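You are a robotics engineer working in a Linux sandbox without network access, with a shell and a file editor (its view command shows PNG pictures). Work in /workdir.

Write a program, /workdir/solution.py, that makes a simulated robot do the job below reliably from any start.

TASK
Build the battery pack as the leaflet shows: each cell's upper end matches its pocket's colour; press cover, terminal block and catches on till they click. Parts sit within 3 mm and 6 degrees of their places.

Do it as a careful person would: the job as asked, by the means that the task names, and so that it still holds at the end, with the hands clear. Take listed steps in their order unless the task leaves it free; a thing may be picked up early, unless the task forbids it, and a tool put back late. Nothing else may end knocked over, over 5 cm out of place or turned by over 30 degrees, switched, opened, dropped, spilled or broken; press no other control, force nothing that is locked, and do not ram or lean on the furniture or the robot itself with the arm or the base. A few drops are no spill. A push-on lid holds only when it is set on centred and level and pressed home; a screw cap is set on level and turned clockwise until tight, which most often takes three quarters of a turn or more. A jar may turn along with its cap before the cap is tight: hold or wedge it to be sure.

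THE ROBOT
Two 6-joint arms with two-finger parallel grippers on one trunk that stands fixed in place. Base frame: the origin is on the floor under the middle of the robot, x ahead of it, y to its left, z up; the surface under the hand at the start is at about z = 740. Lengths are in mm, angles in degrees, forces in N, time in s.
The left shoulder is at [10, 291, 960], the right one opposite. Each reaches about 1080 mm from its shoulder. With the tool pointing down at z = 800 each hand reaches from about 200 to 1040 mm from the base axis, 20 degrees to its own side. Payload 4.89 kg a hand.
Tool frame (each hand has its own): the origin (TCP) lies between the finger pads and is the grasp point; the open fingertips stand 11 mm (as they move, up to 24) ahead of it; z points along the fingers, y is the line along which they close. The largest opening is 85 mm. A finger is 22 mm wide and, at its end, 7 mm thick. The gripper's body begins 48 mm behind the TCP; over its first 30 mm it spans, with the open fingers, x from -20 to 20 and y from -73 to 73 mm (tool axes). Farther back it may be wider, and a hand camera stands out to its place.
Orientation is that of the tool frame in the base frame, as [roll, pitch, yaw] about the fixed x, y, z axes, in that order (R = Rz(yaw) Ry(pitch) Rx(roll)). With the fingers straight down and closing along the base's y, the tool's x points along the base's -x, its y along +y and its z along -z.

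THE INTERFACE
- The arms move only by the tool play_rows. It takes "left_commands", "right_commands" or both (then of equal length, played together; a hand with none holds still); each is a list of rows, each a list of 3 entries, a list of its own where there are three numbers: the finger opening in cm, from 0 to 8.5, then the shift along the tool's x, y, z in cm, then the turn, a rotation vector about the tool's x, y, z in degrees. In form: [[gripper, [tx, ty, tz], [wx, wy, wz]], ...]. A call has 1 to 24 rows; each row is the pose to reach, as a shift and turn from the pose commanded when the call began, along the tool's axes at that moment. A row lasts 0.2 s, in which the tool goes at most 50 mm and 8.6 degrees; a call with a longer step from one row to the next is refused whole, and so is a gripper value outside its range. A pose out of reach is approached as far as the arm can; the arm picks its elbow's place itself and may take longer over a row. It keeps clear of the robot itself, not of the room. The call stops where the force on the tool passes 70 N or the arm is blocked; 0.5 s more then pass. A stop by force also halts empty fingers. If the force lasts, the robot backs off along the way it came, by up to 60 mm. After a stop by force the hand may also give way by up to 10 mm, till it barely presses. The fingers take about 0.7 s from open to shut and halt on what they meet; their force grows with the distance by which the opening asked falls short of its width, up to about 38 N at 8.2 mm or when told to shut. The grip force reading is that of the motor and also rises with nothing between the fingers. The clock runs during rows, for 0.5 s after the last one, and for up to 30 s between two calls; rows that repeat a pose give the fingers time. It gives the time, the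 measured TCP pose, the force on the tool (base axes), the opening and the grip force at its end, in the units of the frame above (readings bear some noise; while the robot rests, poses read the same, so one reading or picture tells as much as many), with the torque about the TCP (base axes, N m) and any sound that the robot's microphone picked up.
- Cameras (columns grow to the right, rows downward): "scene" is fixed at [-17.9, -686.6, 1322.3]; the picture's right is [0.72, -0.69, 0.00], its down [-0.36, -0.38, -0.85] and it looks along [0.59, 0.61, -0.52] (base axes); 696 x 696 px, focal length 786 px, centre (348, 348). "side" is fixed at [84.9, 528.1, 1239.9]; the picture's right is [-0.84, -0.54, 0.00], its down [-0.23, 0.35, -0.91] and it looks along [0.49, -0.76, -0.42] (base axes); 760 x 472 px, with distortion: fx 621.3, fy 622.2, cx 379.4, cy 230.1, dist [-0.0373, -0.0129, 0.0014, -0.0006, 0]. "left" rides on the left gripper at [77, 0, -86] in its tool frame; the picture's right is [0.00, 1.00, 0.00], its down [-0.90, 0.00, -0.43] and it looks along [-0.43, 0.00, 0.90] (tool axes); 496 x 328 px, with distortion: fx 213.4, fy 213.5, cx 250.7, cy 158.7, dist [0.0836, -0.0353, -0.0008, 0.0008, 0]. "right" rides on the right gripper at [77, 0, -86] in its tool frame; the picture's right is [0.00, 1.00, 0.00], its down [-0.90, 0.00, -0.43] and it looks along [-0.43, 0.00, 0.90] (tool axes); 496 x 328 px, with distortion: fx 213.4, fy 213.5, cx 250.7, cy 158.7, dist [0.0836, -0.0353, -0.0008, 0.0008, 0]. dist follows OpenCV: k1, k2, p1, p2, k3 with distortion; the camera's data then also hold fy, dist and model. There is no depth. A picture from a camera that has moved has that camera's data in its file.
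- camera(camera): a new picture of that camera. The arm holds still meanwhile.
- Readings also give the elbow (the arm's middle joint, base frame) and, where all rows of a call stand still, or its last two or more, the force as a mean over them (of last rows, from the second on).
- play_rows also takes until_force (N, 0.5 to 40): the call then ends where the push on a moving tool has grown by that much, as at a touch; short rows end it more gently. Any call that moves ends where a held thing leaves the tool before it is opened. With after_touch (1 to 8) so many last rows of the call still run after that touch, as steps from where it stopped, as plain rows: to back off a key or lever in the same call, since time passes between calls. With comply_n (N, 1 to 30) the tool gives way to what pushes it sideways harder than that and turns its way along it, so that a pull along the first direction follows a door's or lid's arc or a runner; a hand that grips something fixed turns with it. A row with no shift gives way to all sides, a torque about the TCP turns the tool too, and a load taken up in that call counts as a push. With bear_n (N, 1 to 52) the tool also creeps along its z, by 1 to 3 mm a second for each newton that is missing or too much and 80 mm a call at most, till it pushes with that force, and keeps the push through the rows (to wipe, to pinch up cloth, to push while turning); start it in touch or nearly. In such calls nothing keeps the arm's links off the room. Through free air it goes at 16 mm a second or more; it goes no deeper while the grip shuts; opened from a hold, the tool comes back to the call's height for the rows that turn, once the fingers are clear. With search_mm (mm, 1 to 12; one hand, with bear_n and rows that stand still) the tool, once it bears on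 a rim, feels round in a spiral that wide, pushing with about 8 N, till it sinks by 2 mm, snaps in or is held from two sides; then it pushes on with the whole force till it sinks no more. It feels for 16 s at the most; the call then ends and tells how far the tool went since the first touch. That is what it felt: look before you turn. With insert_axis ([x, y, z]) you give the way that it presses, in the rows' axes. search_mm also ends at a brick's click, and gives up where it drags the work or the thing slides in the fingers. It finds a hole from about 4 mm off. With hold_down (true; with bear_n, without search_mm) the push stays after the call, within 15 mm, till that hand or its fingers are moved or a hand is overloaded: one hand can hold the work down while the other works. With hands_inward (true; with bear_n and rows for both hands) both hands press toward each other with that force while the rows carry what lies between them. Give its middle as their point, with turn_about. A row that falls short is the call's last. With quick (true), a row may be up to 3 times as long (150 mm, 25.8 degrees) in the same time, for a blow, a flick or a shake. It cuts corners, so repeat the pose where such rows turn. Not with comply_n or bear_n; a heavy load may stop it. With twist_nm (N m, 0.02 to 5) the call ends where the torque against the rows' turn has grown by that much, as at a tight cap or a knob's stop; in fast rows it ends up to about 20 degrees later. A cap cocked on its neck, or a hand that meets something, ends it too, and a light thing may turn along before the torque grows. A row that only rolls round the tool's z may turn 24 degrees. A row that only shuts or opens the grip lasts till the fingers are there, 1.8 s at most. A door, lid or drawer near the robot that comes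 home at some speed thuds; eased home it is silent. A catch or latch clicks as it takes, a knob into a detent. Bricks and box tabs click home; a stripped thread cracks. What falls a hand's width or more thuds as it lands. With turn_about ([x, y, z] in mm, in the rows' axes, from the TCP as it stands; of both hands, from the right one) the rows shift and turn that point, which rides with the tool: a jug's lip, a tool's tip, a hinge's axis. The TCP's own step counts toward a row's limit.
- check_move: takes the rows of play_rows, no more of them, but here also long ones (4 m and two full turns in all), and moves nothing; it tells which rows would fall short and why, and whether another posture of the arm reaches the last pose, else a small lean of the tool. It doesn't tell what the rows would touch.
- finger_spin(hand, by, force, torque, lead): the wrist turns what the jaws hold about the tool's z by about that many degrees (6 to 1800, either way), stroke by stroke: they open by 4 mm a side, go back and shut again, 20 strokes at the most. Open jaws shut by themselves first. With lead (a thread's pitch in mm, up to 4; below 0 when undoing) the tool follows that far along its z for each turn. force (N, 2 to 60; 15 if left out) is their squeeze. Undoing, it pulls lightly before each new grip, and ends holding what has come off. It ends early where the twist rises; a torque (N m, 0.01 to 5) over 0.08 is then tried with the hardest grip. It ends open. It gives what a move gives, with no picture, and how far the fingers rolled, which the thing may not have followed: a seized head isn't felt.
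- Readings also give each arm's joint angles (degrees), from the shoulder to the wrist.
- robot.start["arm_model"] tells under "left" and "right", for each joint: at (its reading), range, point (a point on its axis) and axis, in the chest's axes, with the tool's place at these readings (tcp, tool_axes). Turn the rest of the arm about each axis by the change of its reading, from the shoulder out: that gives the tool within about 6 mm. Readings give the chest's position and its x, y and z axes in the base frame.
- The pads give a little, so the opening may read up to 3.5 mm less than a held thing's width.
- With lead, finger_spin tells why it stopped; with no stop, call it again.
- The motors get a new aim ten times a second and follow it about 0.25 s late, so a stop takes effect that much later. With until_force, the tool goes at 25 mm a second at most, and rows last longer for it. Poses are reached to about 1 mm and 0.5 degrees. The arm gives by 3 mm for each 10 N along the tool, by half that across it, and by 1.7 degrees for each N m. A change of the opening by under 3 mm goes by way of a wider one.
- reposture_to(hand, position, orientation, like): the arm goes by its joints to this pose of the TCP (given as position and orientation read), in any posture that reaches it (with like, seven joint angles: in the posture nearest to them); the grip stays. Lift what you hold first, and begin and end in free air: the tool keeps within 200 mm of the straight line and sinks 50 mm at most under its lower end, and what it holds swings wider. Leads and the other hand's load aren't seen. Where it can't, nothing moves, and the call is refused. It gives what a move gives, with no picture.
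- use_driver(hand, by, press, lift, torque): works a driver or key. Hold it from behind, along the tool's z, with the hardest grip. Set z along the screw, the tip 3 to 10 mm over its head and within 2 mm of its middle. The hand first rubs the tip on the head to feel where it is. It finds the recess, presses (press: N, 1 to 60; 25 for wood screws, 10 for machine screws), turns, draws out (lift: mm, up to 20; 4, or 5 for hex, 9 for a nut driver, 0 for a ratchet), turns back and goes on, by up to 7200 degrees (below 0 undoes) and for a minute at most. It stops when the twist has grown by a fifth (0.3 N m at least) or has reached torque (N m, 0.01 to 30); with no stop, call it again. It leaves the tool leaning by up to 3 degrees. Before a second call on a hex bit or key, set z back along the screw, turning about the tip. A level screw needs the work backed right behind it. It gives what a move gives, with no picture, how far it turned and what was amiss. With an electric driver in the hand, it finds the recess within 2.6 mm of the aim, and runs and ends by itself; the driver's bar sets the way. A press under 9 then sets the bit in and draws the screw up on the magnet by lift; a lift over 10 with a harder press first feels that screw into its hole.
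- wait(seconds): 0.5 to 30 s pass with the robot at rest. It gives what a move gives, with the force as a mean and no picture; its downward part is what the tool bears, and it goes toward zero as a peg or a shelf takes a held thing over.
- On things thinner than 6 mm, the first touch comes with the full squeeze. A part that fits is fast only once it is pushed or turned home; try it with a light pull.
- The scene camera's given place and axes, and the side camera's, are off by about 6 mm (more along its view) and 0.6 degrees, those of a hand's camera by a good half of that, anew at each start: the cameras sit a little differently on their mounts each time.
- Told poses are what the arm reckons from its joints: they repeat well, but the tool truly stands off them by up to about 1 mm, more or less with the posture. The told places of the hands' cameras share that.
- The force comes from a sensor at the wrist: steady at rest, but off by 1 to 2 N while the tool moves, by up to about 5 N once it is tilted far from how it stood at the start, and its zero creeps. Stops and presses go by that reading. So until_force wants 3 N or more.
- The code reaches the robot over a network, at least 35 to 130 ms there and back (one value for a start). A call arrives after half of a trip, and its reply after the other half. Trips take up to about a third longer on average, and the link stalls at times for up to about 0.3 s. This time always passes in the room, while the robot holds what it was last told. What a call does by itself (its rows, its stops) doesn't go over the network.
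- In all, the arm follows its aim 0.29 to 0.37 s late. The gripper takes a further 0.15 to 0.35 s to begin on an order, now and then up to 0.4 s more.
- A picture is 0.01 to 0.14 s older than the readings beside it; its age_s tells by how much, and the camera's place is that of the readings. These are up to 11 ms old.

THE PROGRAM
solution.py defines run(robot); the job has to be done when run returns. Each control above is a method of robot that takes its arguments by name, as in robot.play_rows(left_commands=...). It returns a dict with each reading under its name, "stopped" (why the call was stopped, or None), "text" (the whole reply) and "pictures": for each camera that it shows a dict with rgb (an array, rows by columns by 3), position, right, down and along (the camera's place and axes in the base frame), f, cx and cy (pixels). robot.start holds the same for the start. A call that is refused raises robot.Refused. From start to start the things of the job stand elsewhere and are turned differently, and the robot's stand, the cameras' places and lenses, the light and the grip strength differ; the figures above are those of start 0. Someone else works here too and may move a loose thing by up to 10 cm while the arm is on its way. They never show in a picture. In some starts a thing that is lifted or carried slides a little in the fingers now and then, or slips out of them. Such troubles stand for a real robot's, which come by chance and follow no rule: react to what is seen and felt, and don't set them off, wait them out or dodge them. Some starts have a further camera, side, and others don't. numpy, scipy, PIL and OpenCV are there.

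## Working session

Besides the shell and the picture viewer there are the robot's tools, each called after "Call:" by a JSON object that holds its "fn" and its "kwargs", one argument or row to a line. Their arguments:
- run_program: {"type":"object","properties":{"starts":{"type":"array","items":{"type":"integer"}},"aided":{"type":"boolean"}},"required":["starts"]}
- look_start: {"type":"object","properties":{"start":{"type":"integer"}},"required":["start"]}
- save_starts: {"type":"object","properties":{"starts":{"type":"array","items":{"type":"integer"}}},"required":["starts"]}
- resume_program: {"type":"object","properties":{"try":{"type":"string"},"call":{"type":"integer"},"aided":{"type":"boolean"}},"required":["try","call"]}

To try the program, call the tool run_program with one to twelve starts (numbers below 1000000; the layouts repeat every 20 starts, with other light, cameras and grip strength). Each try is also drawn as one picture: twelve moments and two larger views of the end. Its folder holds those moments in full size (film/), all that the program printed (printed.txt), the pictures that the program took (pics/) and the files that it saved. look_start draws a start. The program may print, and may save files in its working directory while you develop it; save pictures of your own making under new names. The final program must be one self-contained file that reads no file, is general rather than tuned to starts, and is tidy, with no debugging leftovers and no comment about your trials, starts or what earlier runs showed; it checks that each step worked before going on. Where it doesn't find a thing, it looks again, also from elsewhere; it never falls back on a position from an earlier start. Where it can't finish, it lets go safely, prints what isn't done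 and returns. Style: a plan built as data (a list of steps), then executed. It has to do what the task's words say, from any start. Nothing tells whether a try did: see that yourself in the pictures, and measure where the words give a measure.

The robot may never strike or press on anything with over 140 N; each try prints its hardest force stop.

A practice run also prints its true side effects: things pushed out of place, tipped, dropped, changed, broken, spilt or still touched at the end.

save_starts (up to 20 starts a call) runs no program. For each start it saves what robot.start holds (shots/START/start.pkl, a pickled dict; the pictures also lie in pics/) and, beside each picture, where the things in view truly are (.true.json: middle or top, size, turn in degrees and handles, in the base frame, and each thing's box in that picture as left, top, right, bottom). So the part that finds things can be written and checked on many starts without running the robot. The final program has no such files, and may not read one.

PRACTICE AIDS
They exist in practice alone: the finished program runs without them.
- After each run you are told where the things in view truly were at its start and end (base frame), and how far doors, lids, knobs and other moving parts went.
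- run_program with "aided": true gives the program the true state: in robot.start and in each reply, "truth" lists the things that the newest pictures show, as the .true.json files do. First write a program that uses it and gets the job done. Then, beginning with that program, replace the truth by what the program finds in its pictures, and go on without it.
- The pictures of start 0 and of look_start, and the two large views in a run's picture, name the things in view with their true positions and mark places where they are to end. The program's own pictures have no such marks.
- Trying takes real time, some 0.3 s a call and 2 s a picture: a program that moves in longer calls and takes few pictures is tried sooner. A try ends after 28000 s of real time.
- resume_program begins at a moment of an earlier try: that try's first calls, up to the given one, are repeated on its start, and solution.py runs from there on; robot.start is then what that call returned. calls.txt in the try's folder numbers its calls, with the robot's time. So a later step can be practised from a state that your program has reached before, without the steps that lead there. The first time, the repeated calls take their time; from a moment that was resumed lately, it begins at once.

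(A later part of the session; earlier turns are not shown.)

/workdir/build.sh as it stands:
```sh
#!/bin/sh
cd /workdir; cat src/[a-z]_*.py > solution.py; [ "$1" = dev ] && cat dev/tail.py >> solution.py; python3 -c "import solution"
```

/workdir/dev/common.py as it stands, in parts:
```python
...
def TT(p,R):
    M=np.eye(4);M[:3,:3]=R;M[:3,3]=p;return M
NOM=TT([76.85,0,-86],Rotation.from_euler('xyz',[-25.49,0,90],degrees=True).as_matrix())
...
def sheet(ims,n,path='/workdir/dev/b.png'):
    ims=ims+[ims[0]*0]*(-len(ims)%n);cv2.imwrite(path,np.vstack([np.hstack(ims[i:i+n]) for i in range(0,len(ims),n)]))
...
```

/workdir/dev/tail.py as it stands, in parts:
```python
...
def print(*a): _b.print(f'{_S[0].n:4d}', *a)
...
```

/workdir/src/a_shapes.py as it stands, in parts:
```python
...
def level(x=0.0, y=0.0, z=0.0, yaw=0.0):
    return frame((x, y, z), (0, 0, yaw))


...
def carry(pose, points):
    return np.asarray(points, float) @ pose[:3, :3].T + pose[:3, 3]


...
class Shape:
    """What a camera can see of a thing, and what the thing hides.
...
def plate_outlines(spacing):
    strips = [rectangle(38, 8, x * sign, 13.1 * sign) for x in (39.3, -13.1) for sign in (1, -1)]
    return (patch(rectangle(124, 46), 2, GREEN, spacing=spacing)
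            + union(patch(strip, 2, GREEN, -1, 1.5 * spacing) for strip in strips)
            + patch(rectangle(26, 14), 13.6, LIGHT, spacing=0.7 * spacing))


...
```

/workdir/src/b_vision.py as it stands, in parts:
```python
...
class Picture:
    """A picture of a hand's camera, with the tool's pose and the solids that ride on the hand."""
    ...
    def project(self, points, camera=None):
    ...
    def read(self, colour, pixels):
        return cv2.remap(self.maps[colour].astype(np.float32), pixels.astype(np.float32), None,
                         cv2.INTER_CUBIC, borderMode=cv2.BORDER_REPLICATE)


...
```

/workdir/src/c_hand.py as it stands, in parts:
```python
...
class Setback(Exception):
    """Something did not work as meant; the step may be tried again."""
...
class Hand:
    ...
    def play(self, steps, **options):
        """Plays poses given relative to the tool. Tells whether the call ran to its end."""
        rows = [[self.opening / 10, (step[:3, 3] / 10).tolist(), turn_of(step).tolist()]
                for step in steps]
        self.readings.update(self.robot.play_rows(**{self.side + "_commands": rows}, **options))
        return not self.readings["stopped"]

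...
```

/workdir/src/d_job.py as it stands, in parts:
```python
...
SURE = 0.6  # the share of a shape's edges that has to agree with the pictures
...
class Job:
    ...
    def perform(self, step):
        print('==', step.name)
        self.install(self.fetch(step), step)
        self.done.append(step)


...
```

```bash
cd /workdir && cat src/d_job.py; cat dev/tail.py dev/common.py dev/v.py
```

```text
# ---------------------------------------------------------------- the plan

@dataclass(eq=False)
class Step:
    """One part of the leaflet's sequence. Poses and heights are in the shell's frame."""
    name: str
    kind: Kind
    place: np.ndarray
    entry: float  # how far over its place the part first meets the pack
    tolerance: float  # how closely it has to be lined up there
    adds: Shape  # to the look of the pack
    twist: float = 0.0  # of the fingers round a cell, to keep them off the posts
    let_go: float = 0.0  # how far over its place it is left to slide home
    clicks: bool = False


FLOOR, CELL_TOPS, SHELL_RIM = 2.5, 45.0, 28.0


def cell_step(number, x, y, colour):
    kind = RED_CELL if colour == RED else BLUE_CELL
    post = min(POSTS, key=lambda post: abs(post - x))
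    twist = -15 * np.sign((post - x) * y) if x else 0
    return Step(f"cell {number}", kind, level(x, y, FLOOR), SHELL_RIM - FLOOR, 0.6,
                solid(circle(25, corners=8), 20, CELL_LENGTH), twist, 0 if y > 0 else 14.5)


def click_step(name, kind, x, z, entry, adds):
    return Step(name, kind, level(x, 0, SHELL_RIM + z), entry, 0.4, adds, clicks=True)


PLAN = [
    *(cell_step(number, *pocket) for number, pocket in enumerate(POCKETS, 1)),
    Step("link plate", PLATE, level(z=CELL_TOPS), 9, 0.35, Shape(solids=PLATE.shape.solids)),
    click_step("cover", COVER, 0, 0, 20, cover_top()),
    click_step("terminal block", TERMINAL, 0, 67.6, 6, TERMINAL.shape),
    click_step("first catch", CATCH, STUDS[0], 37.6, 6, CATCH.shape),
    click_step("second catch", CATCH, STUDS[1], 37.6, 6, CATCH.shape),
]


# ---------------------------------------------------------------- the job

LOOSE_KINDS = {RED_CELL: 14, BLUE_CELL: 14, LYING_CELL: 4, PLATE: 3, COVER: 4, TERMINAL: 4, CATCH: 12}
SURVEY_SPOTS = [(330, 300), (330, 60), (540, 60), (750, 60), (750, 300), (540, 300)]
SURVEY_HEIGHT = 1045.0
SURE = 0.6  # the share of a shape's edges that has to agree with the pictures
MAX_YAW = 100.0
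FINGER_ROOM = 12.0  # how much wider than a part the fingers open to take it
ATTEMPTS = 8


def grip_pose(kind, yaw, lean=0.0):
    """The tool's pose in the frame of a part that it holds."""
    pad = level(z=kind.tip_height + 6, yaw=yaw) @ frame(turn=(0, -lean, 0))
    return pad @ level(z=tip_reach(20) - 6) @ DOWN


def footprint_distance(points, part):
    """The horizontal distance of points from a part."""
    local = np.abs(carry(inverse(part.pose), points)[:, :2])
    if not part.kind.period:
        return np.linalg.norm(local, axis=1) - part.kind.size[0] / 2
    return np.linalg.norm(np.maximum(local - np.array(part.kind.size[:2]) / 2, 0), axis=1)


class Job:
    def __init__(self, robot):
        self.readings = dict(robot.start)
        self.hands = [Hand(robot, side, self.readings) for side in ("left", "right")]
        self.active = None
        self.pack = None
        self.loose = []
        self.done = []

    # -- moving about

    def other(self, hand):
        return self.hands[hand is self.hands[0]]

    def park(self, hand):
        hand.move(self.aloft(hand, hand.pose), level(540, 520 * hand.outward, 1130) @ DOWN)
        self.active = None

    def use(self, hand):
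        """Gets the other hand out of this one's way."""
        if self.active is self.other(hand):
            self.park(self.active)
        self.active = hand

    def safe_height(self, hand):
        """The TCP's height at which the fingers and their load pass over all things."""
        tallest = max([78] + [step.place[2, 3] + step.kind.size[2] for step in self.done])
        below = max(tip_reach(0), hand.load.pose[2, 3]) if hand.load else tip_reach(0)
        return TABLE + tallest + 12 + below

    def aloft(self, hand, tool):
        return raised(tool, max(0, self.safe_height(hand) - tool[2, 3]))

    def travel(self, hand, tool):
        """Brings the hand to rest over a pose, at a safe height."""
        self.use(hand)
        hand.move(self.aloft(hand, hand.pose), self.aloft(hand, tool), rest=2)

    # -- finding things

    def pack_kind(self):
        """The pack as it looks now."""
        shape = SHELL.shape + union(step.adds.at(step.place) for step in self.done)
        sketch = SHELL.sketch + union(step.kind.sketch.at(step.place) for step in self.done)
        shown = ~hidden(sketch.edges[:, 0] + 3 * UP, 1e4 * UP, shape.solids)
        return Kind("pack", SHELL.size, shape, Shape(sketch.edges[shown], sketch.colours[shown]),
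                    360, {}, 0)

    def survey(self):
        """Pictures of the whole work place, from high above it."""
        pictures = []
        for hand in sorted(self.hands, key=lambda hand: hand is not self.active):
            hand.opening = hand.opening if hand.load else 85.0
            for x, y in SURVEY_SPOTS:
                self.travel(hand, level(x, y * hand.outward, SURVEY_HEIGHT) @ DOWN)
                pictures.append(hand.look())
        return pictures

    def find_pack(self, pictures):
        kind = self.pack_kind()
        found = [item for picture in pictures
                 for item in Ground([picture], picture.tool[:2, 3], 300).find(kind, 3, ANY_HEIGHT)]
        found = [(pose, score) for pose, score in found if score > SURE]
        if not found:
            raise Setback("the shell is not in sight")

        def support(pose):
            return sum(score ** 4 for other, score in found
                       if apart(pose, other) < 13 and pose[:, 0] @ other[:, 0] > 0.9)

        best = max((pose for pose, _ in found), key=support)
        self.pack = raised(best, TABLE - best[2, 3])

    def calibrate(self, hand):
        """Finds how the camera really sits on the hand, from views of the shell from all round."""
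        matches = []
        for yaw, back, height in ((-75, 0, 880), (0, 0, 855), (0, 30, 960), (75, 0, 880)):
            tool = level(*self.pack[:2, 3], height, yaw) @ level(-back) @ DOWN
            excess = hand.stretch(tool) - np.clip(hand.stretch(tool), REACH[0] + 30, REACH[1] - 30)
            tool[:2, 3] -= excess * unit(tool[:2, 3] - hand.base)
            self.travel(hand, tool)
            picture = hand.look()
            found = Ground([picture], self.pack[:2, 3], 110).find(SHELL, 3, ANY_HEIGHT)
            if not found or found[0][1] < SURE or apart(found[0][0], self.pack) > 16:
                raise Setback("the shell is no longer where it was seen")
            matches.append(match(SHELL.shape, found[0][0], picture, 1))

        def misses(trial):
            mount, pack = frame(trial[:3], trial[3:6]), self.pack @ level(*trial[6:])
            return np.concatenate([m.misses(pack, m.picture.camera @ mount) for m in matches])

        values = np.zeros(10)
        for tolerance in (20, 5, 2, 1, 0.7):
            values = solve(misses, values, (4, 4, 4, 0.5, 0.5, 0.5, 20, 20, 0, 20), tolerance)
        if np.median(np.abs(misses(values))) > 0.6:
            raise Setback("the views of the shell do not agree")
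        hand.mount = hand.mount @ frame(values[:3], values[3:6])
        self.pack = self.pack @ level(*values[6:])

    def find_parts(self, pictures):
        ground = Ground(pictures, (580, 0), 500)
        found = [(score, Part(kind, pose)) for kind, count in LOOSE_KINDS.items()
                 for pose, score in ground.find(kind, count) if score > 0.55]
        things = [Part(SHELL, self.pack)]
        for _, part in sorted(found, key=lambda item: -item[0]):
            if all(footprint_distance([part.pose[:3, 3]], thing)[0] > 5 for thing in things):
                things.append(part)
        self.loose = things[1:]

    def prepare(self):
        for hand in self.hands:
            hand.move(raised(hand.pose, max(0, SURVEY_HEIGHT - hand.pose[2, 3])))
        self.active = self.hands[0]
        self.park(self.hands[1])
        pictures = self.survey()
        self.find_pack(pictures)
        for hand in (self.active, self.other(self.active)):
            self.calibrate(hand)
        self.find_parts(pictures)

    # -- taking a part

    def placing_pose(self, step, held):
        """The tool's pose that sets a part, held like this, in its place."""
        if not step.kind.period:
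            held = held @ level(yaw=attitude(inverse(held))[2] - step.twist)
        tools = [self.pack @ step.place @ level(yaw=yaw) @ inverse(held) for yaw in (0, 180)]
        return min(tools, key=lambda tool: abs(attitude(tool)[2]))

    def crowding(self, part, tool, width):
        """How close the open fingers come to other things: 0 with room to spare."""
        outer = (width + FINGER_ROOM) / 2
        points = carry(tool, [(x, side * (outer + y), 20) for x, y, side
                              in product((-12, 0, 12), (0, 8, 16), (1, -1))])
        things = [Part(SHELL, self.pack)] + [thing for thing in self.loose if thing is not part]
        room = np.min([footprint_distance(points, thing) for thing in things], 0)
        return float((np.maximum(0, 1 - room / 14) ** 2).sum()) * 2

    def grips(self, part, hands, step):
        """The ways to take a part: cost, hand, the tool's pose on the part, the part's width."""
        kind = part.kind
        yaws = [(yaw + turn, width) for yaw, width in kind.grips.items()
                for turn in range(0, 360, 180 if kind.period else 10)]
        for (yaw, width), lean in product(yaws, (0, 10, 20)):
            grip = grip_pose(kind, yaw, lean)
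            tool = part.pose @ grip
            turned = abs(attitude(tool)[2]) / MAX_YAW
            if turned <= 1:
                cost = self.crowding(part, tool, width) + 0.3 * turned + lean / 4
                target = self.placing_pose(step, inverse(grip_pose(kind, yaw)))
                for hand in hands:
                    effort = hand.strain(tool) + hand.strain(target) * (len(hands) > 1)
                    yield cost + effort + 0.3 * (hand is not self.active), hand, grip, width

    def pick(self, kind, hands, step):
        """Takes the handiest part of a kind off the table. Returns the hand that holds it."""
        options = [(*way, part) for part in self.loose if part.kind is kind
                   for way in self.grips(part, hands, step)]
        if not options:
            raise Setback(f"no {kind.name} is in sight")
        _, hand, grip, width, part = min(options, key=lambda option: option[0])
        hand.opening = width + FINGER_ROOM
        self.travel(hand, part.pose @ grip @ level(-12))
        pose, score = fit(kind.shape, part.pose, [hand.look()])
        if score < SURE or apart(pose, part.pose) > 6:
            raise Setback(f"the {kind.name} is no longer where it was seen")
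        part.pose = pose if kind.period else level(*pose[:3, 3], yaw_of(part.pose))
        tool = part.pose @ grip
        hand.move(self.aloft(hand, tool))
        if hand.feel(raised(tool, 15), 7) or hand.feel(tool, 7):
            raise Setback(f"the fingers met something beside the {kind.name}")
        self.close_on(hand, part, grip, width)
        self.loose.remove(part)
        hand.move(raised(hand.pose, 10), pace=5)
        return hand

    def close_on(self, hand, part, grip, width):
        """Shuts the fingers, which centre and square the part between them."""
        offset = (inverse(hand.pose) @ part.pose @ grip)[:3, 3]
        hand.set_fingers(0.0)
        if not width - 4.5 < hand.gap < width + 2:
            hand.set_fingers(width + FINGER_ROOM)
            raise Setback(f"the fingers missed the {part.kind.name}")
        hand.load = Part(part.kind, frame(offset * (1, 0, 1)) @ inverse(grip))

    def release(self, hand, room):
        hand.set_fingers(hand.gap + room)
        hand.load = None

    def hand_over(self, giver, kind, in_tool):
        """Passes a cell to the other hand, which takes it by its free end."""
        taker = self.other(giver)
        giving = level(380, 0, 1080, -40 * giver.outward) @ frame(turn=(0, -55, 0)) @ DOWN
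        cell = giving @ level(z=-CELL_LENGTH / 2)
        grip = grip_pose(kind, 0)
        self.travel(giver, cell @ inverse(in_tool))
        taker.opening = 22 + FINGER_ROOM
        taker.move(level(440, 260 * taker.outward, 1080) @ DOWN,
                   level(0, 60 * taker.outward) @ cell @ grip @ level(z=-50),
                   cell @ grip @ level(z=-50), rest=2)
        expected = giver.pose @ in_tool
        shape = kind.shape + gripper_shape(giver.gap).at(inverse(in_tool))
        pose, score = fit(shape, expected, [taker.look()], (5, 5, 0.3, 0, 0, 0), (6, 4, 2, 1.5, 1))
        print('handover', score, (inverse(expected) @ pose)[:3, 3].round(2))
        taker.steer(pose @ grip @ level(z=-18), 0.6)
        if score < SURE or taker.feel(pose @ grip, 7):
            raise Setback("the cell was not in the hand as expected")
        self.close_on(taker, Part(kind, pose), grip, 22)
        self.release(giver, FINGER_ROOM)
        giver.move(giver.pose @ level(z=-40))
        self.park(giver)
        self.active = taker
        taker.move(level(420, 100 * taker.outward, 1000) @ DOWN)
        return taker

    def fetch(self, step):
        """Gets the step's part into a hand, the right way up."""
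        kind = step.kind
        if kind.period or any(part.kind is kind for part in self.loose):
            return self.pick(kind, self.hands, step)
        target = self.placing_pose(step, inverse(grip_pose(kind, 0)))
        giver = max(self.hands, key=lambda hand: hand.strain(target))
        self.pick(RED_CELL if kind is BLUE_CELL else BLUE_CELL, [giver], step)
        in_tool = giver.load.pose @ TURNED_OVER
        return self.hand_over(giver, kind, in_tool @ level(yaw=-yaw_of(in_tool)))

    # -- fitting a part

    def viewpoint(self, hand, tool, shape):
        """A pose near this one from which the hand's camera sees much of a shape."""
        carried = gripper_shape(hand.gap)
        if hand.load:
            carried += hand.load.kind.shape.at(hand.load.pose)

        def worth(view):
            solids = shape.solids + carried.at(view).solids
            seen = ~hidden(shape.edges[:, 0], (view @ hand.mount)[:3, 3], solids)
            return seen.sum() * (1 - apart(view, tool) / 200 - (view[0, 3] - tool[0, 3]) / 600)

        offsets = product((0, -30, -60), (0, -45, 45, -90, 90))
        return max((self.aloft(hand, tool @ level(x, y)) for x, y in offsets), key=worth)

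    def install(self, hand, step):
        pack = self.pack_kind()
        load = hand.load
        tool = self.placing_pose(step, load.pose)
        self.travel(hand, self.viewpoint(hand, tool, pack.shape.at(self.pack)))
        picture = hand.look(with_load=False)
        held, score = fit(load.kind.shape, hand.pose @ load.pose, [picture], (2, 2, 0, 0, 0, 1 if load.kind.period else 0), (3, 2, 1.5, 1))
        print('held', round(score, 2), (inverse(hand.pose) @ held - load.pose)[:3, 3].round(2), 'gap', hand.gap)
        load.pose = inverse(hand.pose) @ held
        picture.solids += load.kind.shape.at(held).solids
        pose, score = fit(pack.shape, self.pack, [picture])
        print('pack', round(score, 2), (pose - self.pack)[:3, 3].round(2), round(yaw_of(pose), 2))
        if score < SURE:
            raise Setback("the pack is no longer where it was seen")
        self.pack = pose
        tool = self.placing_pose(step, load.pose)
        hand.move(self.aloft(hand, tool))
        if hand.feel(raised(tool, step.entry + 9), 6):
            raise Setback(f"the {step.name} met something over the pack")
        hand.steer(raised(tool, step.entry + 2), step.tolerance)
        print('steered', (hand.pose - tool)[:3, 3].round(2))
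        touched = hand.feel(raised(tool, step.let_go or -3), 4, pace=2)
        print('down', touched, (hand.pose - tool)[:3, 3].round(2), self.readings[hand.side + '_ft_force'])
        if step.clicks:
            hand.play([np.eye(4)] * 8, bear_n=25)
            print('pressed', (hand.pose - tool)[:3, 3].round(2), self.readings[hand.side + '_ft_force'])
        self.release(hand, 7)
        hand.move(raised(hand.pose, 30), pace=15)
        self.travel(hand, hand.pose @ level(-20))
        place = self.pack @ step.place
        around = Shape(solids=pack.shape.at(inverse(step.place)).solids)
        pose, score = fit(step.kind.shape + around, place, [hand.look()], spans=(3, 2, 1.5, 1))
        print('check', round(score, 2), (inverse(place) @ pose)[:3, 3].round(2))

    def perform(self, step):
        print('==', step.name)
        self.install(self.fetch(step), step)
        self.done.append(step)


def run(robot):
    job = Job(robot)
    job.prepare()
    for step in PLAN:
        job.perform(step)
    job.park(job.active)


import pickle as _pk, traceback as _tb, time as _tm
_run = run
_LOG = []
_KNOWN = ('time', 'left_', 'right_', 'chest', 'left joints', 'right joints')
class _Spy:
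    def __init__(s, r): s.r = r; s.n = 0; s.start = r.start; s.Refused = r.Refused; s.truth = None
    def __getattr__(s, name):
        def call(**kw):
            o = getattr(s.r, name)(**kw); s.n += 1
            s.truth = o.get('truth')
            if name != 'camera':
                x = [l for l in o['text'].split('\n') if not l.startswith(_KNOWN) and 'as much as was asked' not in l]
                if x: print(f'   [{s.n}]', ' | '.join(x)[:400])
            return o
        return call
_pi = Picture.__init__
def _init(self, data, hand, tool, load):
    _pi(self, data, hand, tool, load)
    d = {k: v for k, v in data.items() if k != 'rgb'}
    _LOG.append(dict(n=hand.robot.n, side=hand.side, data=d, tool=tool, gap=hand.gap, mount=hand.mount, truth=hand.robot.truth,
                     load=hand.load and (hand.load.kind.name, hand.load.pose), pack=_J[0].pack, done=[PLAN.index(s) for s in _J[0].done], by=_tb.extract_stack()[-3].name))
Picture.__init__ = _init
_J = []
_ji = Job.__init__
def _jinit(self, robot): _J.append(self); _ji(self, robot)
Job.__init__ = _jinit
_fp = Job.find_parts
def _fpp(self, *a, **k):
    _fp(self, *a, **k); print('parts', [(p.kind.name[:9], round(p.pose[0, 3]), round(p.pose[1, 3])) for p in self.loose])
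Job.find_parts = _fpp
import builtins as _b
_S = []
def print(*a): _b.print(f'{_S[0].n:4d}', *a)
def run(robot):
    _S.append(_Spy(robot)); t = _tm.process_time()
    try: _run(_S[0])
    except Exception: _b.print(_tb.format_exc()[-900:])
    _pk.dump(_LOG, open('log.pkl', 'wb')); print('cpu', round(_tm.process_time() - t))
import sys,pickle,time,glob,types
exec(''.join(open(f).read() for f in sorted(glob.glob('/workdir/src/[a-z]_*.py'))))
def TT(p,R):
    M=np.eye(4);M[:3,:3]=R;M[:3,3]=p;return M
NOM=TT([76.85,0,-86],Rotation.from_euler('xyz',[-25.49,0,90],degrees=True).as_matrix())
def draw(rgb,pic,shape,pose,half=30,size=420,centre=None):
    pl=shape.at(pose);sight=pic.camera[:3,3]-pl.edges[:,0];f=np.einsum('nfk,nk->nf',pl.edges[:,3:],sight).prod(1)<=0
    f&=pic.sees(pl.edges[:,0],pl.solids);u=pic.project(pl.edges[f,0]);m=match(shape,pose,pic,1)
    c=pic.project(pl.edges[:,0]).mean(0) if centre is None else np.array(centre);k=size/2/half
    im=cv2.warpAffine(rgb[...,::-1],np.array([[k,0,size/2-k*c[0]],[0,k,size/2-k*c[1]]]),(size,size),flags=cv2.INTER_CUBIC)
    for p in u: cv2.circle(im,tuple(np.round((p-c)*k+size/2).astype(int)),2 if k>4 else 1,(255,0,255),-1)
    if len(m.points):
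        for p in pic.project(carry(pose,m.points))[abs(m.misses(pose))<1]: cv2.circle(im,tuple(np.round((p-c)*k+size/2).astype(int)),2 if k>4 else 1,(0,255,0),-1)
    return im
def sheet(ims,n,path='/workdir/dev/b.png'):
    ims=ims+[ims[0]*0]*(-len(ims)%n);cv2.imwrite(path,np.vstack([np.hstack(ims[i:i+n]) for i in range(0,len(ims),n)]))
KINDS={k.name:k for k in list(globals().values()) if isinstance(k,Kind)}
def load_run(d):
    L=pickle.load(open(d+'/log.pkl','rb'))
    for e in L:
        e['path']=f"{d}/pics/{e['n']:03d}_{e['side']}.png"
    return L
def pic_of(e,with_load=False):
    rgb=cv2.imread(e['path'])[...,::-1];sh=gripper_shape(e['gap'])
    if with_load and e['load']: sh+=KINDS[e['load'][0]].shape.at(e['load'][1])
    return rgb,Picture({**e['data'],'rgb':rgb},types.SimpleNamespace(mount=e['mount']),e['tool'],sh)
def pack_of(e):
    j=Job.__new__(Job);j.done=[PLAN[i] for i in e['done']];return j.pack_kind()
exec(open('/workdir/dev/common.py').read())
L={e['n']:e for e in load_run('runs/005_start2')};ims=[]
for n in (122,156,243,265):
    e=L[n];rgb,p=pic_of(e);k=KINDS[e['load'][0]]
    ims.append(draw(rgb,p,k.shape,e['tool']@e['load'][1],55 if n<200 else 130,480,(250,190) if n<200 else (250,170)))
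for n in (122,156,243,265):
    e=L[n];rgb,p=pic_of(e,True);k=pack_of(e)
    ims.append(draw(rgb,p,k.shape,fit(k.shape,e['pack'],[p])[0],90,480))
sheet(ims,4)
```

```bash
cd /workdir && ls runs/005_start2 && ls runs/005_start2/pics | wc -l && ls runs/005_start2/pics | tr '\n' ' ' | head -c 2500; du -sh runs/*; df -h . | tail -1
```

```text
calls.txt
film
film.png
log.pkl
pics
printed.txt
solution.py
120
000_left.json 000_left.png 000_right.json 000_right.png 000_scene.json 000_scene.png 000_side.json 000_side.png 006_left.json 006_left.png 008_left.json 008_left.png 011_left.json 011_left.png 013_left.json 013_left.png 016_left.json 016_left.png 018_left.json 018_left.png 022_right.json 022_right.png 025_right.json 025_right.png 027_right.json 027_right.png 030_right.json 030_right.png 032_right.json 032_right.png 035_right.json 035_right.png 038_right.json 038_right.png 040_right.json 040_right.png 043_right.json 043_right.png 045_right.json 045_right.png 049_left.json 049_left.png 052_left.json 052_left.png 054_left.json 054_left.png 057_left.json 057_left.png 060_left.json 060_left.png 069_left.json 069_left.png 079_left.json 079_left.png 082_left.json 082_left.png 090_left.json 090_left.png 100_left.json 100_left.png 102_left.json 102_left.png 110_left.json 110_left.png 120_left.json 120_left.png 122_left.json 122_left.png 130_left.json 130_left.png 139_left.json 139_left.png 142_left.json 142_left.png 150_left.json 150_left.png 159_left.json 159_left.png 161_left.json 161_left.png 169_left.json 169_left.png 178_left.json 178_left.png 180_left.json 180_left.png 188_left.json 188_left.png 198_left.json 198_left.png 200_left.json 200_left.png 208_left.json 208_left.png 217_left.json 217_left.png 222_right.json 222_right.png 232_left.json 232_left.png 245_left.json 245_left.png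 255_left.json 255_left.png 257_left.json 257_left.png 265_left.json 265_left.png 273_left.json 273_left.png 275_left.json 275_left.png 283_left.json 283_left.png 297_left.json 297_left.png 299_left.json 299_left.png 306_left.json 306_left.png 23M	runs/002_start0
40M	runs/003_start0
17M	runs/004_start18
18M	runs/004_start24
18M	runs/004_start46
18M	runs/004_start8
17M	runs/004_start9
17M	runs/005_start2
/dev/vda        252G  1.7G   80G   2% /
```

```bash
cd /workdir && head -12 runs/005_start2/calls.txt | cut -c1-200; tail -14 runs/005_start2/calls.txt | cut -c1-200
python3 - <<'E'
import re
s=open('dev/common.py').read()
s=s.replace('''    for e in L:
        e['path']=f"{d}/pics/{e['n']:03d}_{e['side']}.png"
''','''    F=sorted((f for f in glob.glob(d+'/pics/*.png') if not f.split('/')[-1].startswith('000')),key=lambda f:int(f.split('/')[-1].split('_')[0]))
    F=[f for f in F if f.endswith(('left.png','right.png'))]
    for e,f in zip(L,F[len(F)-len(L):]): e['path']=f
''')
open('dev/common.py','w').write(s)
E
python3 dev/v.py
```

```text
1 1.4 s play_rows
2 2.3 s play_rows
3 4.9 s play_rows
4 7.7 s play_rows
5 7.7 s camera
6 10.6 s play_rows
7 10.6 s camera
8 13.3 s play_rows
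9 13.3 s camera
10 16.0 s play_rows
11 16.0 s camera
12 18.7 s play_rows
252 423.9 s play_rows
253 425.5 s play_rows
254 426.8 s play_rows
255 428.4 s play_rows
256 428.4 s camera
257 431.7 s play_rows
258 431.7 s camera
259 432.6 s play_rows
260 435.0 s play_rows
261 436.4 s play_rows
262 438.1 s play_rows
263 439.3 s play_rows
264 442.3 s play_rows
265 442.4 s camera
```

View /workdir/dev/b.png

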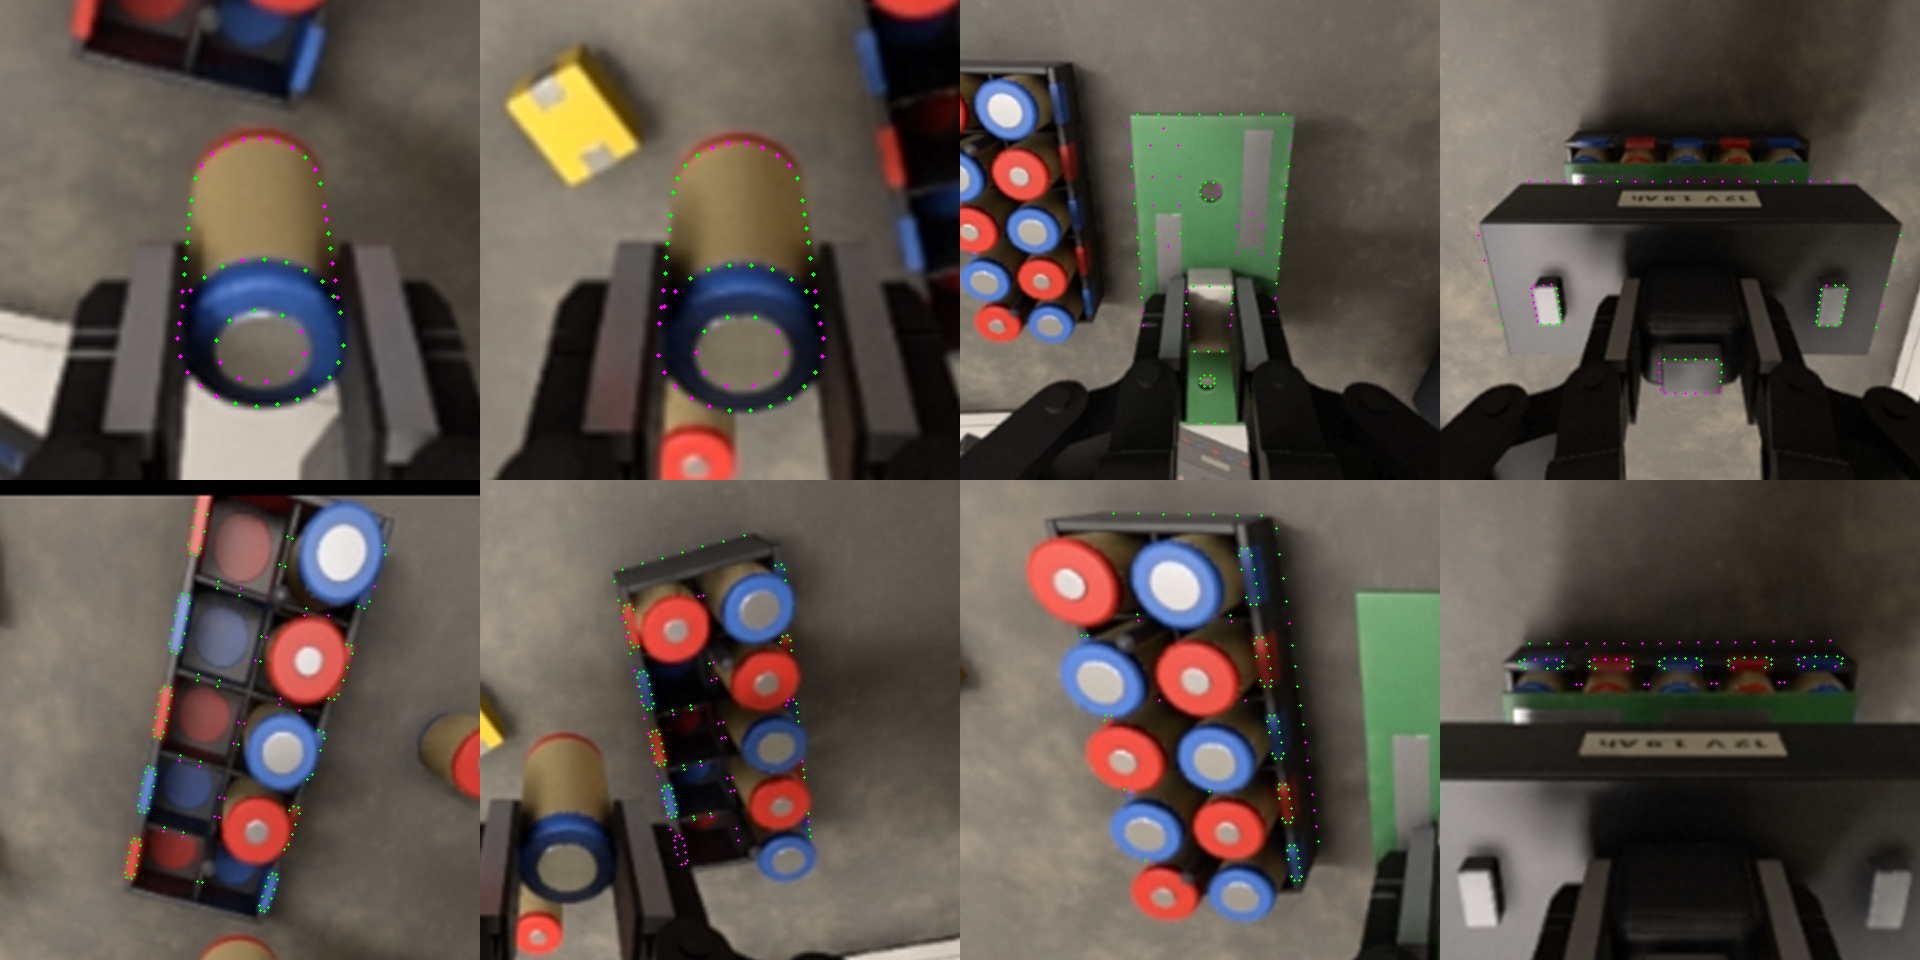

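```bash
cd /workdir && cat dev/t_survey.py; python3 - <<'E'
import pickle
s,L=pickle.load(open('runs/004_start8/pics.pkl','rb'))
print(len(L));t=L[0][3]
print(t[:2] if isinstance(t,list) else t)
L=pickle.load(open('runs/003_start0/pics.pkl','rb'))
print([l[0] for l in L])
E
cat shots/0/pics/*left.true.json | head -c 3000
```

```text
import sys,pickle,time,glob,types
exec(''.join(open(f).read() for f in sorted(glob.glob('/workdir/src/[abc]_*.py'))))
def TT(p,R):
    M=np.eye(4);M[:3,:3]=R;M[:3,3]=p;return M
NOM=TT([76.85,0,-86],Rotation.from_euler('xyz',[-25.49,0,90],degrees=True).as_matrix())
NAMES={SHELL:'battery shell',RED_CELL:'battery cell',BLUE_CELL:'battery cell',LYING_CELL:'x',PLATE:'link plate',COVER:'battery cover',TERMINAL:'terminal block',CATCH:'release catch'}
for f in sys.argv[1:]:
    st,P=pickle.load(open(f,'rb'));H={s:types.SimpleNamespace(mount=NOM) for s in('left','right')}
    truth={tuple(t['centre']):t for p in P for t in (p[3]['things'] if isinstance(p[3],dict) else p[3])}.values()
    pics=[Picture(p[1],H[p[0]],TT(*p[2]),gripper_shape(85)) for p in P]
    t0=time.time();sh=[t for t in truth if t['name']=='battery shell'][0];S=level(*sh['centre'][:2],740,sh['yaw']);ms=[];o=[]
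    for p in pics:
        r=Ground([p],p.tool[:2,3]+(40,0),280).find(SHELL,2,ANY_HEIGHT)
        o+=[(round(s,2),round(apart(q,S))) for q,s in r]
        if r and r[0][1]>.6: ms.append(match(SHELL.shape,r[0][0],p,1))
    print(f,round(time.time()-t0,1),[(float(a),b) for a,b in o if a>.45])
    for h in H.values():
        v=np.zeros(6)
        if not any(m.picture.hand is h for m in ms): continue
        for tol in(5,2,1): v=solve(lambda v:np.concatenate([m.misses(S,m.picture.camera@frame(v[:3],v[3:])) for m in ms if m.picture.hand is h]),v,(4,4,4,.5,.5,.5),tol)
        h.mount=h.mount@frame(v[:3],v[3:])
    G=Ground(pics,(580,0),480)
    for k,n in((RED_CELL,12),(BLUE_CELL,12),(LYING_CELL,4),(PLATE,3),(COVER,4),(TERMINAL,4),(CATCH,8)):
        t0=time.time();r=G.find(k,n);good=[];bad=[]
        tt=[t for t in truth if t['name']==NAMES[k] and (t['tilt']==180)==(k is BLUE_CELL)]
        for q,s in r:
            d=min([np.linalg.norm(q[:2,3]-t['centre'][:2]) for t in tt],default=99)
            if d<4: good.append(f'{s:.2f}/{d:.1f}')
            elif s>.3: bad.append(f'{s:.2f}@{q[0,3]:.0f},{q[1,3]:.0f}')
        print(f'  {k.name[:10]} {time.time()-t0:.1f}s {len(good)}/{len(tt)}',*good,'|',*bad[:3])
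12
[{'name': 'battery shell', 'centre': [753.0, -42.0, 767.0], 'size': [134.0, 55.0, 54.0], 'yaw': -99.0, 'tilt': 0, 'foot_top_z': [740.0, 794.0]}, {'name': 'battery cell', 'centre': [695.0, 93.0, 761.0], 'size': [22.0, 22.0, 43.0], 'yaw': -170.0, 'tilt': 0, 'foot_top_z': [740.0, 783.0]}]
['shell-79', 'shell-34', 'shell11', 'shell56', 'shell101', 'shelly25', 'shelly-25', 'shellx25', 'shellx-25', 'cover102', 'cover57', 'cover12', 'cover-33', 'cover-78', 'covery25', 'covery-25', 'coverx25', 'coverx-25', 'plate-111', 'plate-66', 'plate-21', 'plate24', 'plate69', 'platey25', 'platey-25', 'platex25', 'platex-25', 'catch66', 'catch21', 'catch-24', 'catch-69', 'catchy25', 'catchx25', 'term-60', 'term-15', 'term30', 'term75', 'termy25', 'termx25', 'cells90', 'cells30', 'cells-30', 'cells-90', 'cellsy25', 'cellsy-25', 'cellsx25', 'cellsx-25']
{"time_s": 0.0, "things": [{"name": "battery shell", "centre": [466.0, -115.0, 767.0], "size": [134.0, 55.0, 54.0], "yaw": 11.0, "tilt": 0, "foot_top_z": [740.0, 794.0], "box": [64, -15, 155, 100]}, {"name": "battery cell", "centre": [524.0, -44.0, 761.0], "size": [22.0, 22.0, 43.0], "yaw": 152.0, "tilt": 0, "foot_top_z": [740.0, 783.0], "box": [157, 81, 180, 100]}, {"name": "battery cell", "centre": [650.0, -31.0, 761.0], "size": [22.0, 22.0, 43.0], "yaw": 125.0, "tilt": 180, "foot_top_z": [740.0, 783.0], "box": [179, 153, 197, 173]}, {"name": "battery cell", "centre": [420.0, 71.0, 761.0], "size": [22.0, 22.0, 43.0], "yaw": 26.0, "tilt": 0, "foot_top_z": [740.0, 783.0], "box": [231, -5, 249, 22]}, {"name": "battery cell", "centre": [426.0, -29.0, 761.0], "size": [22.0, 22.0, 43.0], "yaw": 83.0, "tilt": 0, "foot_top_z": [740.0, 783.0], "box": [153, 0, 180, 26]}, {"name": "battery cell", "centre": [577.0, 32.0, 761.0], "size": [22.0, 22.0, 43.0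], "yaw": 108.0, "tilt": 180, "foot_top_z": [740.0, 783.0], "box": [211, 115, 228, 134]}, {"name": "battery cell", "centre": [600.0, -19.0, 761.0], "size": [22.0, 22.0, 43.0], "yaw": -91.0, "tilt": 0, "foot_top_z": [740.0, 783.0], "box": [182, 127, 200, 146]}, {"name": "battery cell", "centre": [484.0, 25.0, 761.0], "size": [22.0, 22.0, 43.0], "yaw": 72.0, "tilt": 180, "foot_top_z": [740.0, 783.0], "box": [200, 54, 220, 72]}, {"name": "battery cell", "centre": [649.0, 47.0, 761.0], "size": [22.0, 22.0, 43.0], "yaw": -84.0, "tilt": 0, "foot_top_z": [740.0, 783.0], "box": [224, 152, 238, 173]}, {"name": "battery cell", "centre": [596.0, 125.0, 761.0], "size": [22.0, 22.0, 43.0], "yaw": 104.0, "tilt": 180, "foot_top_z": [740.0, 783.0], "box": [267, 124, 283, 145]}, {"name": "battery cell", "centre": [300.0, -258.0, 761.0], "size": [22.0, 22.0, 43.0], "yaw": 124.0, "tilt": 0, "foot_top_z": [740.0, 783.0]}, {"name": "link plate", "centre": [570.0, -395.0, 747.0], "size": [124.0, 46.0, 14.0], "yaw": -21.0, "tilt": 0, "foot_top_z": [740.0, 753.0], "box": [-14, 124, -10, 151]}, {"name": "battery cover", "centre": [489.0, -245.0, 777.0], "size": [134.0, 55.0, 74.0], "yaw": 57.0, "tilt": 0, "foot_top_z": [740.0, 813.0], "box": [-14, 17, 88, 107]}, {"name": "terminal block", "centre": [293.0, -205.0, 747.0], "size": [28.0, 22.0, 15.0], "yaw": 120.0, "tilt": 0, "foot_top_z": [740.0, 755.0]}, {"name": "release catch", "centre": [620.0, -254.0, 749.0], "size": [16.0, 26.0, 18.0], "yaw": 167.0, "tilt": 0, "foot_top_z": [740.0, 758.0], "box": [48, 137, 73, 152]}, {"name": "release catch", "centre": [378.0, -302.0, 749.0], "size": [16.0, 26.0, 18.0], "yaw": -24.0, "tilt": 0, "foot_top_z": [740.0, 758.0]}]}
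```

```bash
cd /workdir && cat > dev/v.py <<'E'
exec(open('/workdir/dev/common.py').read())
ims=[]
def rect(rgb,p,pose,z,w=150,h=75,k=3):
    g=np.stack(np.meshgrid((np.arange(w*k)/k-w/2),-(np.arange(h*k)/k-h/2)),-1).reshape(-1,2)
    u=p.project(carry(pose,np.c_[g,np.full(len(g),z)])).reshape(h*k,w*k,2).astype(np.float32)
    return cv2.remap(rgb[...,::-1].copy(),u,None,cv2.INTER_CUBIC)
H=types.SimpleNamespace(mount=NOM)
for f in sorted(glob.glob('runs/004_*/pics.pkl')):
    st,P=pickle.load(open(f,'rb'))
    t=[t for p in P for t in p[3] if t['name']=='link plate'][0];pose=level(*t['centre'][:2],740,t['yaw'])
    p=min(P,key=lambda p:np.linalg.norm(np.array(p[2][0][:2])-t['centre'][:2]))
    ims.append(rect(p[1]['rgb'],Picture(p[1],H,TT(*p[2]),Shape()),pose,2))
L={l[0]:l for l in pickle.load(open('runs/003_start0/pics.pkl','rb'))}
l=L['plate-21'];ims.append(rect(l[1]['rgb'],Picture(l[1],H,TT(*l[2]),Shape()),level(570,-395,740,-21),2))
for n in ('cover102','cover-33','cover-78'):
    ims.append(cv2.resize(L[n][1]['rgb'][40:190,100:400,::-1],(450,225)))
sheet(ims,3)
E
python3 dev/v.py
```

```text
(no output)
```

View /workdir/dev/b.png

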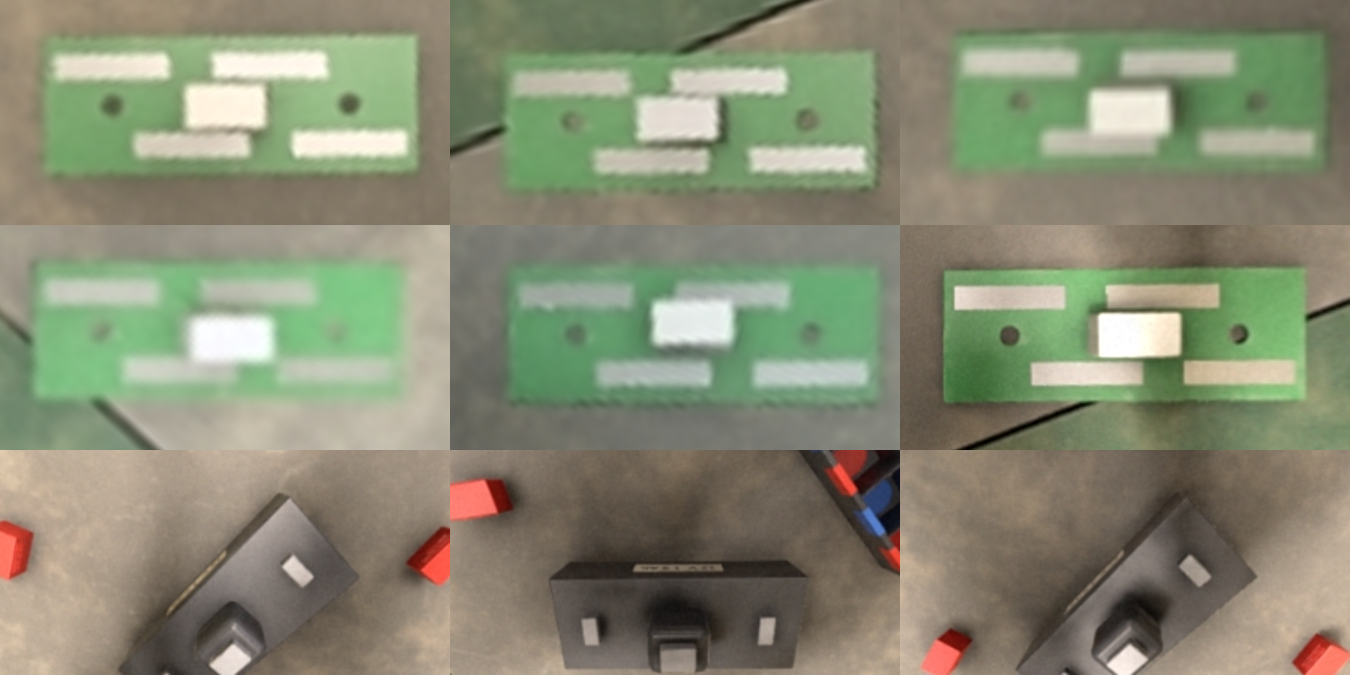

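```bash
cd /workdir && sed -i 's/for x in (39.3, -13.1) for sign/for x in (-39.3, 13.1) for sign/' src/a_shapes.py && sed -i 's/FLOOR, CELL_TOPS, SHELL_RIM = 2.5, 45.0, 28.0/FLOOR, CELL_TOPS, SHELL_RIM = 4.0, 47.0, 28.0/; s/0 if y > 0 else 14.5/0 if y > 0 else 13/' src/d_job.py && python3 - <<'E'
s=open('src/d_job.py').read()
s=s.replace('''        if score < SURE:
            raise Setback("the pack is no longer''','''        if score < 0.4:
            raise Setback("the pack is no longer''')
s=s.replace('''            hand.play([np.eye(4)] * 8, bear_n=25)
            print('pressed', (hand.pose - tool)[:3, 3].round(2), self.readings[hand.side + '_ft_force'])
''','''            for f in (5, 10, 15, 20, 30):
                hand.play([np.eye(4)] * 6, bear_n=f)
                print('pressed', f, (hand.pose - tool)[:3, 3].round(2), self.readings[hand.side + '_ft_force'], [k for k in self.readings if 'sound' in k or 'heard' in k])
''')
s=s.replace("    def perform(self, step):\n        print('==', step.name)","    def perform(self, step):\n        print('==', step.name)")
open('src/d_job.py','w').write(s)
E
./build.sh dev
```

```text
(no output)
```

Call:
{"fn": "run_program", "kwargs": {
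  "starts": [2],
  "aided": true
}}

```text
start 2: the program ran to its end; ended at 320 s after 189 calls; force stops 0; side effects: none; picture: runs/006_start2/film.png
truly, at the start (base frame, mm): battery shell middle [568.0, 79.0, 767.0], turned 9.0 degrees; battery cell middle [383.0, -93.0, 761.0], turned -10.0 degrees; battery cell middle [585.0, 218.0, 761.0], turned 76.0 degrees; battery cell middle [541.0, 154.0, 761.0], turned 114.0 degrees; battery cell middle [475.0, -29.0, 761.0], turned 117.0 degrees; battery cell middle [486.0, 209.0, 761.0], turned 71.0 degrees; battery cell middle [652.0, -6.0, 761.0], turned -10.0 degrees; battery cell middle [395.0, 57.0, 761.0], turned 91.0 degrees; battery cell middle [419.0, 5.0, 761.0], turned 96.0 degrees; battery cell middle [535.0, 239.0, 761.0], turned 112.0 degrees; battery cell middle [439.0, 124.0, 761.0], turned -2.0 degrees; link plate middle [452.0, -146.0, 747.0], turned -106.0 degrees; battery cover middle [574.0, -159.0, 777.0], turned -123.0 degrees; terminal block middle [560.0, -27.0, 747.0], turned -154.0 degrees; release catch middle [383.0, -184.0, 749.0], turned -155.0 degrees; release catch middle [456.0, -258.0, 749.0], turned -169.0 degrees
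truly, at the end (base frame, mm): battery shell middle [564.0, 79.0, 767.0], turned 9.0 degrees; battery cell middle [588.0, 96.0, 765.0], turned -14.0 degrees; battery cell middle [511.0, 84.0, 765.0], turned 65.0 degrees; battery cell middle [514.0, 58.0, 765.0], turned 142.0 degrees; battery cell middle [536.0, 87.0, 765.0], turned 141.0 degrees; battery cell middle [540.0, 61.0, 765.0], turned 76.0 degrees; battery cell middle [652.0, -6.0, 761.0], turned -10.0 degrees; battery cell middle [614.0, 100.0, 765.0], turned 125.0 degrees; battery cell middle [566.0, 65.0, 765.0], turned 110.0 degrees; battery cell middle [563.0, 92.0, 765.0], turned 120.0 degrees; battery cell middle [439.0, 124.0, 761.0], turned -2.0 degrees; link plate middle [452.0, -146.0, 747.0], turned -106.0 degrees; battery cover middle [574.0, -159.0, 777.0], turned -123.0 degrees; terminal block middle [560.0, -27.0, 747.0], turned -154.0 degrees; release catch middle [383.0, -184.0, 749.0], turned -155.0 degrees; release catch middle [456.0, -258.0, 749.0], turned -169.0 degrees
atch', 455, -258)]
  45 == cell 1
  54 held 0.63 [ 0.71 -0.73 -0.  ] gap 22.0
  54 pack 0.9 [-0.23 -0.07  0.  ] 8.45
  57 steered [1.40e-01 2.00e-02 2.84e+01]
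  58 down True [ 0.24 -0.08  0.4 ] [0.3, 0.6, 0.1]
  62 check 1.0 [1.87 0.06 0.  ]
  62 == cell 2
  71 held 0.75 [-0.11 -0.37 -0.  ] gap 22.0
  71 pack 0.85 [ 0.29 -0.14  0.  ] 8.39
  74 steered [ 0.12 -0.   29.7 ]
  75 down True [-0.68 -0.    0.3 ] [0.3, 0.5, 0.9]
  79 check 1.0 [-0.62 -0.02  0.  ]
  79 == cell 3
  88 held 0.68 [ 0.4  -0.71 -0.  ] gap 22.0
  88 pack 0.91 [-1.16  0.24  0.  ] 8.64
  92 steered [-0.14 -0.32 28.5 ]
  93 down True [ 0.46 -0.22  0.1 ] [-0.3, 1.1, 0.7]
  97 check 0.94 [0.6  0.66 0.  ]
  97 == cell 4
 106 held 0.69 [-0.2  -0.07  0.  ] gap 22.0
 106 pack 0.83 [-0.26  0.37  0.  ] 8.7
 112 steered [ 0.3  -0.07 27.4 ]
 113 down True [-0.   -0.07  0.2 ] [0.4, 0.4, 0.6]
 117 check 0.94 [-0.08  0.07  0.  ]
 117 == cell 5
 126 held 0.69 [-0.27 -0.22  0.  ] gap 21.6
 126 pack 0.89 [-0.43  0.11  0.  ] 8.9
 129 steered [ 0.11  0.32 29.1 ]
 130 down True [ 0.11  0.02 -0.2 ] [0.3, 0.3, 0.9]
 134 check 0.97 [0.51 0.54 0.  ]
 134 == cell 6
 143 held 0.81 [-0.18 -0.44  0.  ] gap 22.0
 143 pack 0.78 [ 0.37 -0.34  0.  ] 8.88
 146 steered [ 0.2   0.23 28.7 ]
 147 down False [-0.6   0.13 12.9 ] [1.2, 0.6, -0.7]
 151 check 1.0 [-0.39  0.24  0.  ]
 151 == cell 7
 160 held 0.42 [ 0.62 -0.08 -0.  ] gap 22.0
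 160 pack 0.64 [-0.49 -0.44  0.  ] 8.73
 163 steered [1.00e-02 2.30e-01 2.93e+01]
 164 down False [-0.99 -0.17 12.7 ] [0.1, 0.0, -0.8]
 168 check 0.92 [-0.08 -0.35  0.  ]
 168 == cell 8
 177 held 0.58 [-1.09 -0.13  0.  ] gap 21.6
 177 pack 0.77 [-0.85  0.09  0.  ] 8.68
 180 steered [ 0.18  0.03 29.1 ]
 181 down False [-0.12 -0.17 12.4 ] [0.5, -0.4, -1.8]
 185 check 0.92 [-0.68 -0.08  0.  ]
 185 == cell 9
Traceback (most recent call last):
  File "solution.py", line 1010, in run
    try: _run(_S[0])
         ~~~~^^^^^^^
  File "solution.py", line 971, in run
    job.perform(step)
    ~~~~~~~~~~~^^^^^^
  File "solution.py", line 963, in perform
    self.install(self.fetch(step), step)
                 ~~~~~~~~~~^^^^^^
  File "solution.py", line 906, in fetch
    self.pick(RED_CELL if kind is BLUE_CELL else BLUE_CELL, [giver], step)
    ~~~~~~~~~^^^^^^^^^^^^^^^^^^^^^^^^^^^^^^^^^^^^^^^^^^^^^^^^^^^^^^^^^^^^^
  File "solution.py", line 849, in pick
    raise Setback(f"the {kind.name} is no longer where it was seen")
<run_path>.Setback: the cell, red end up is no longer where it was seen

 189 cpu 19
```

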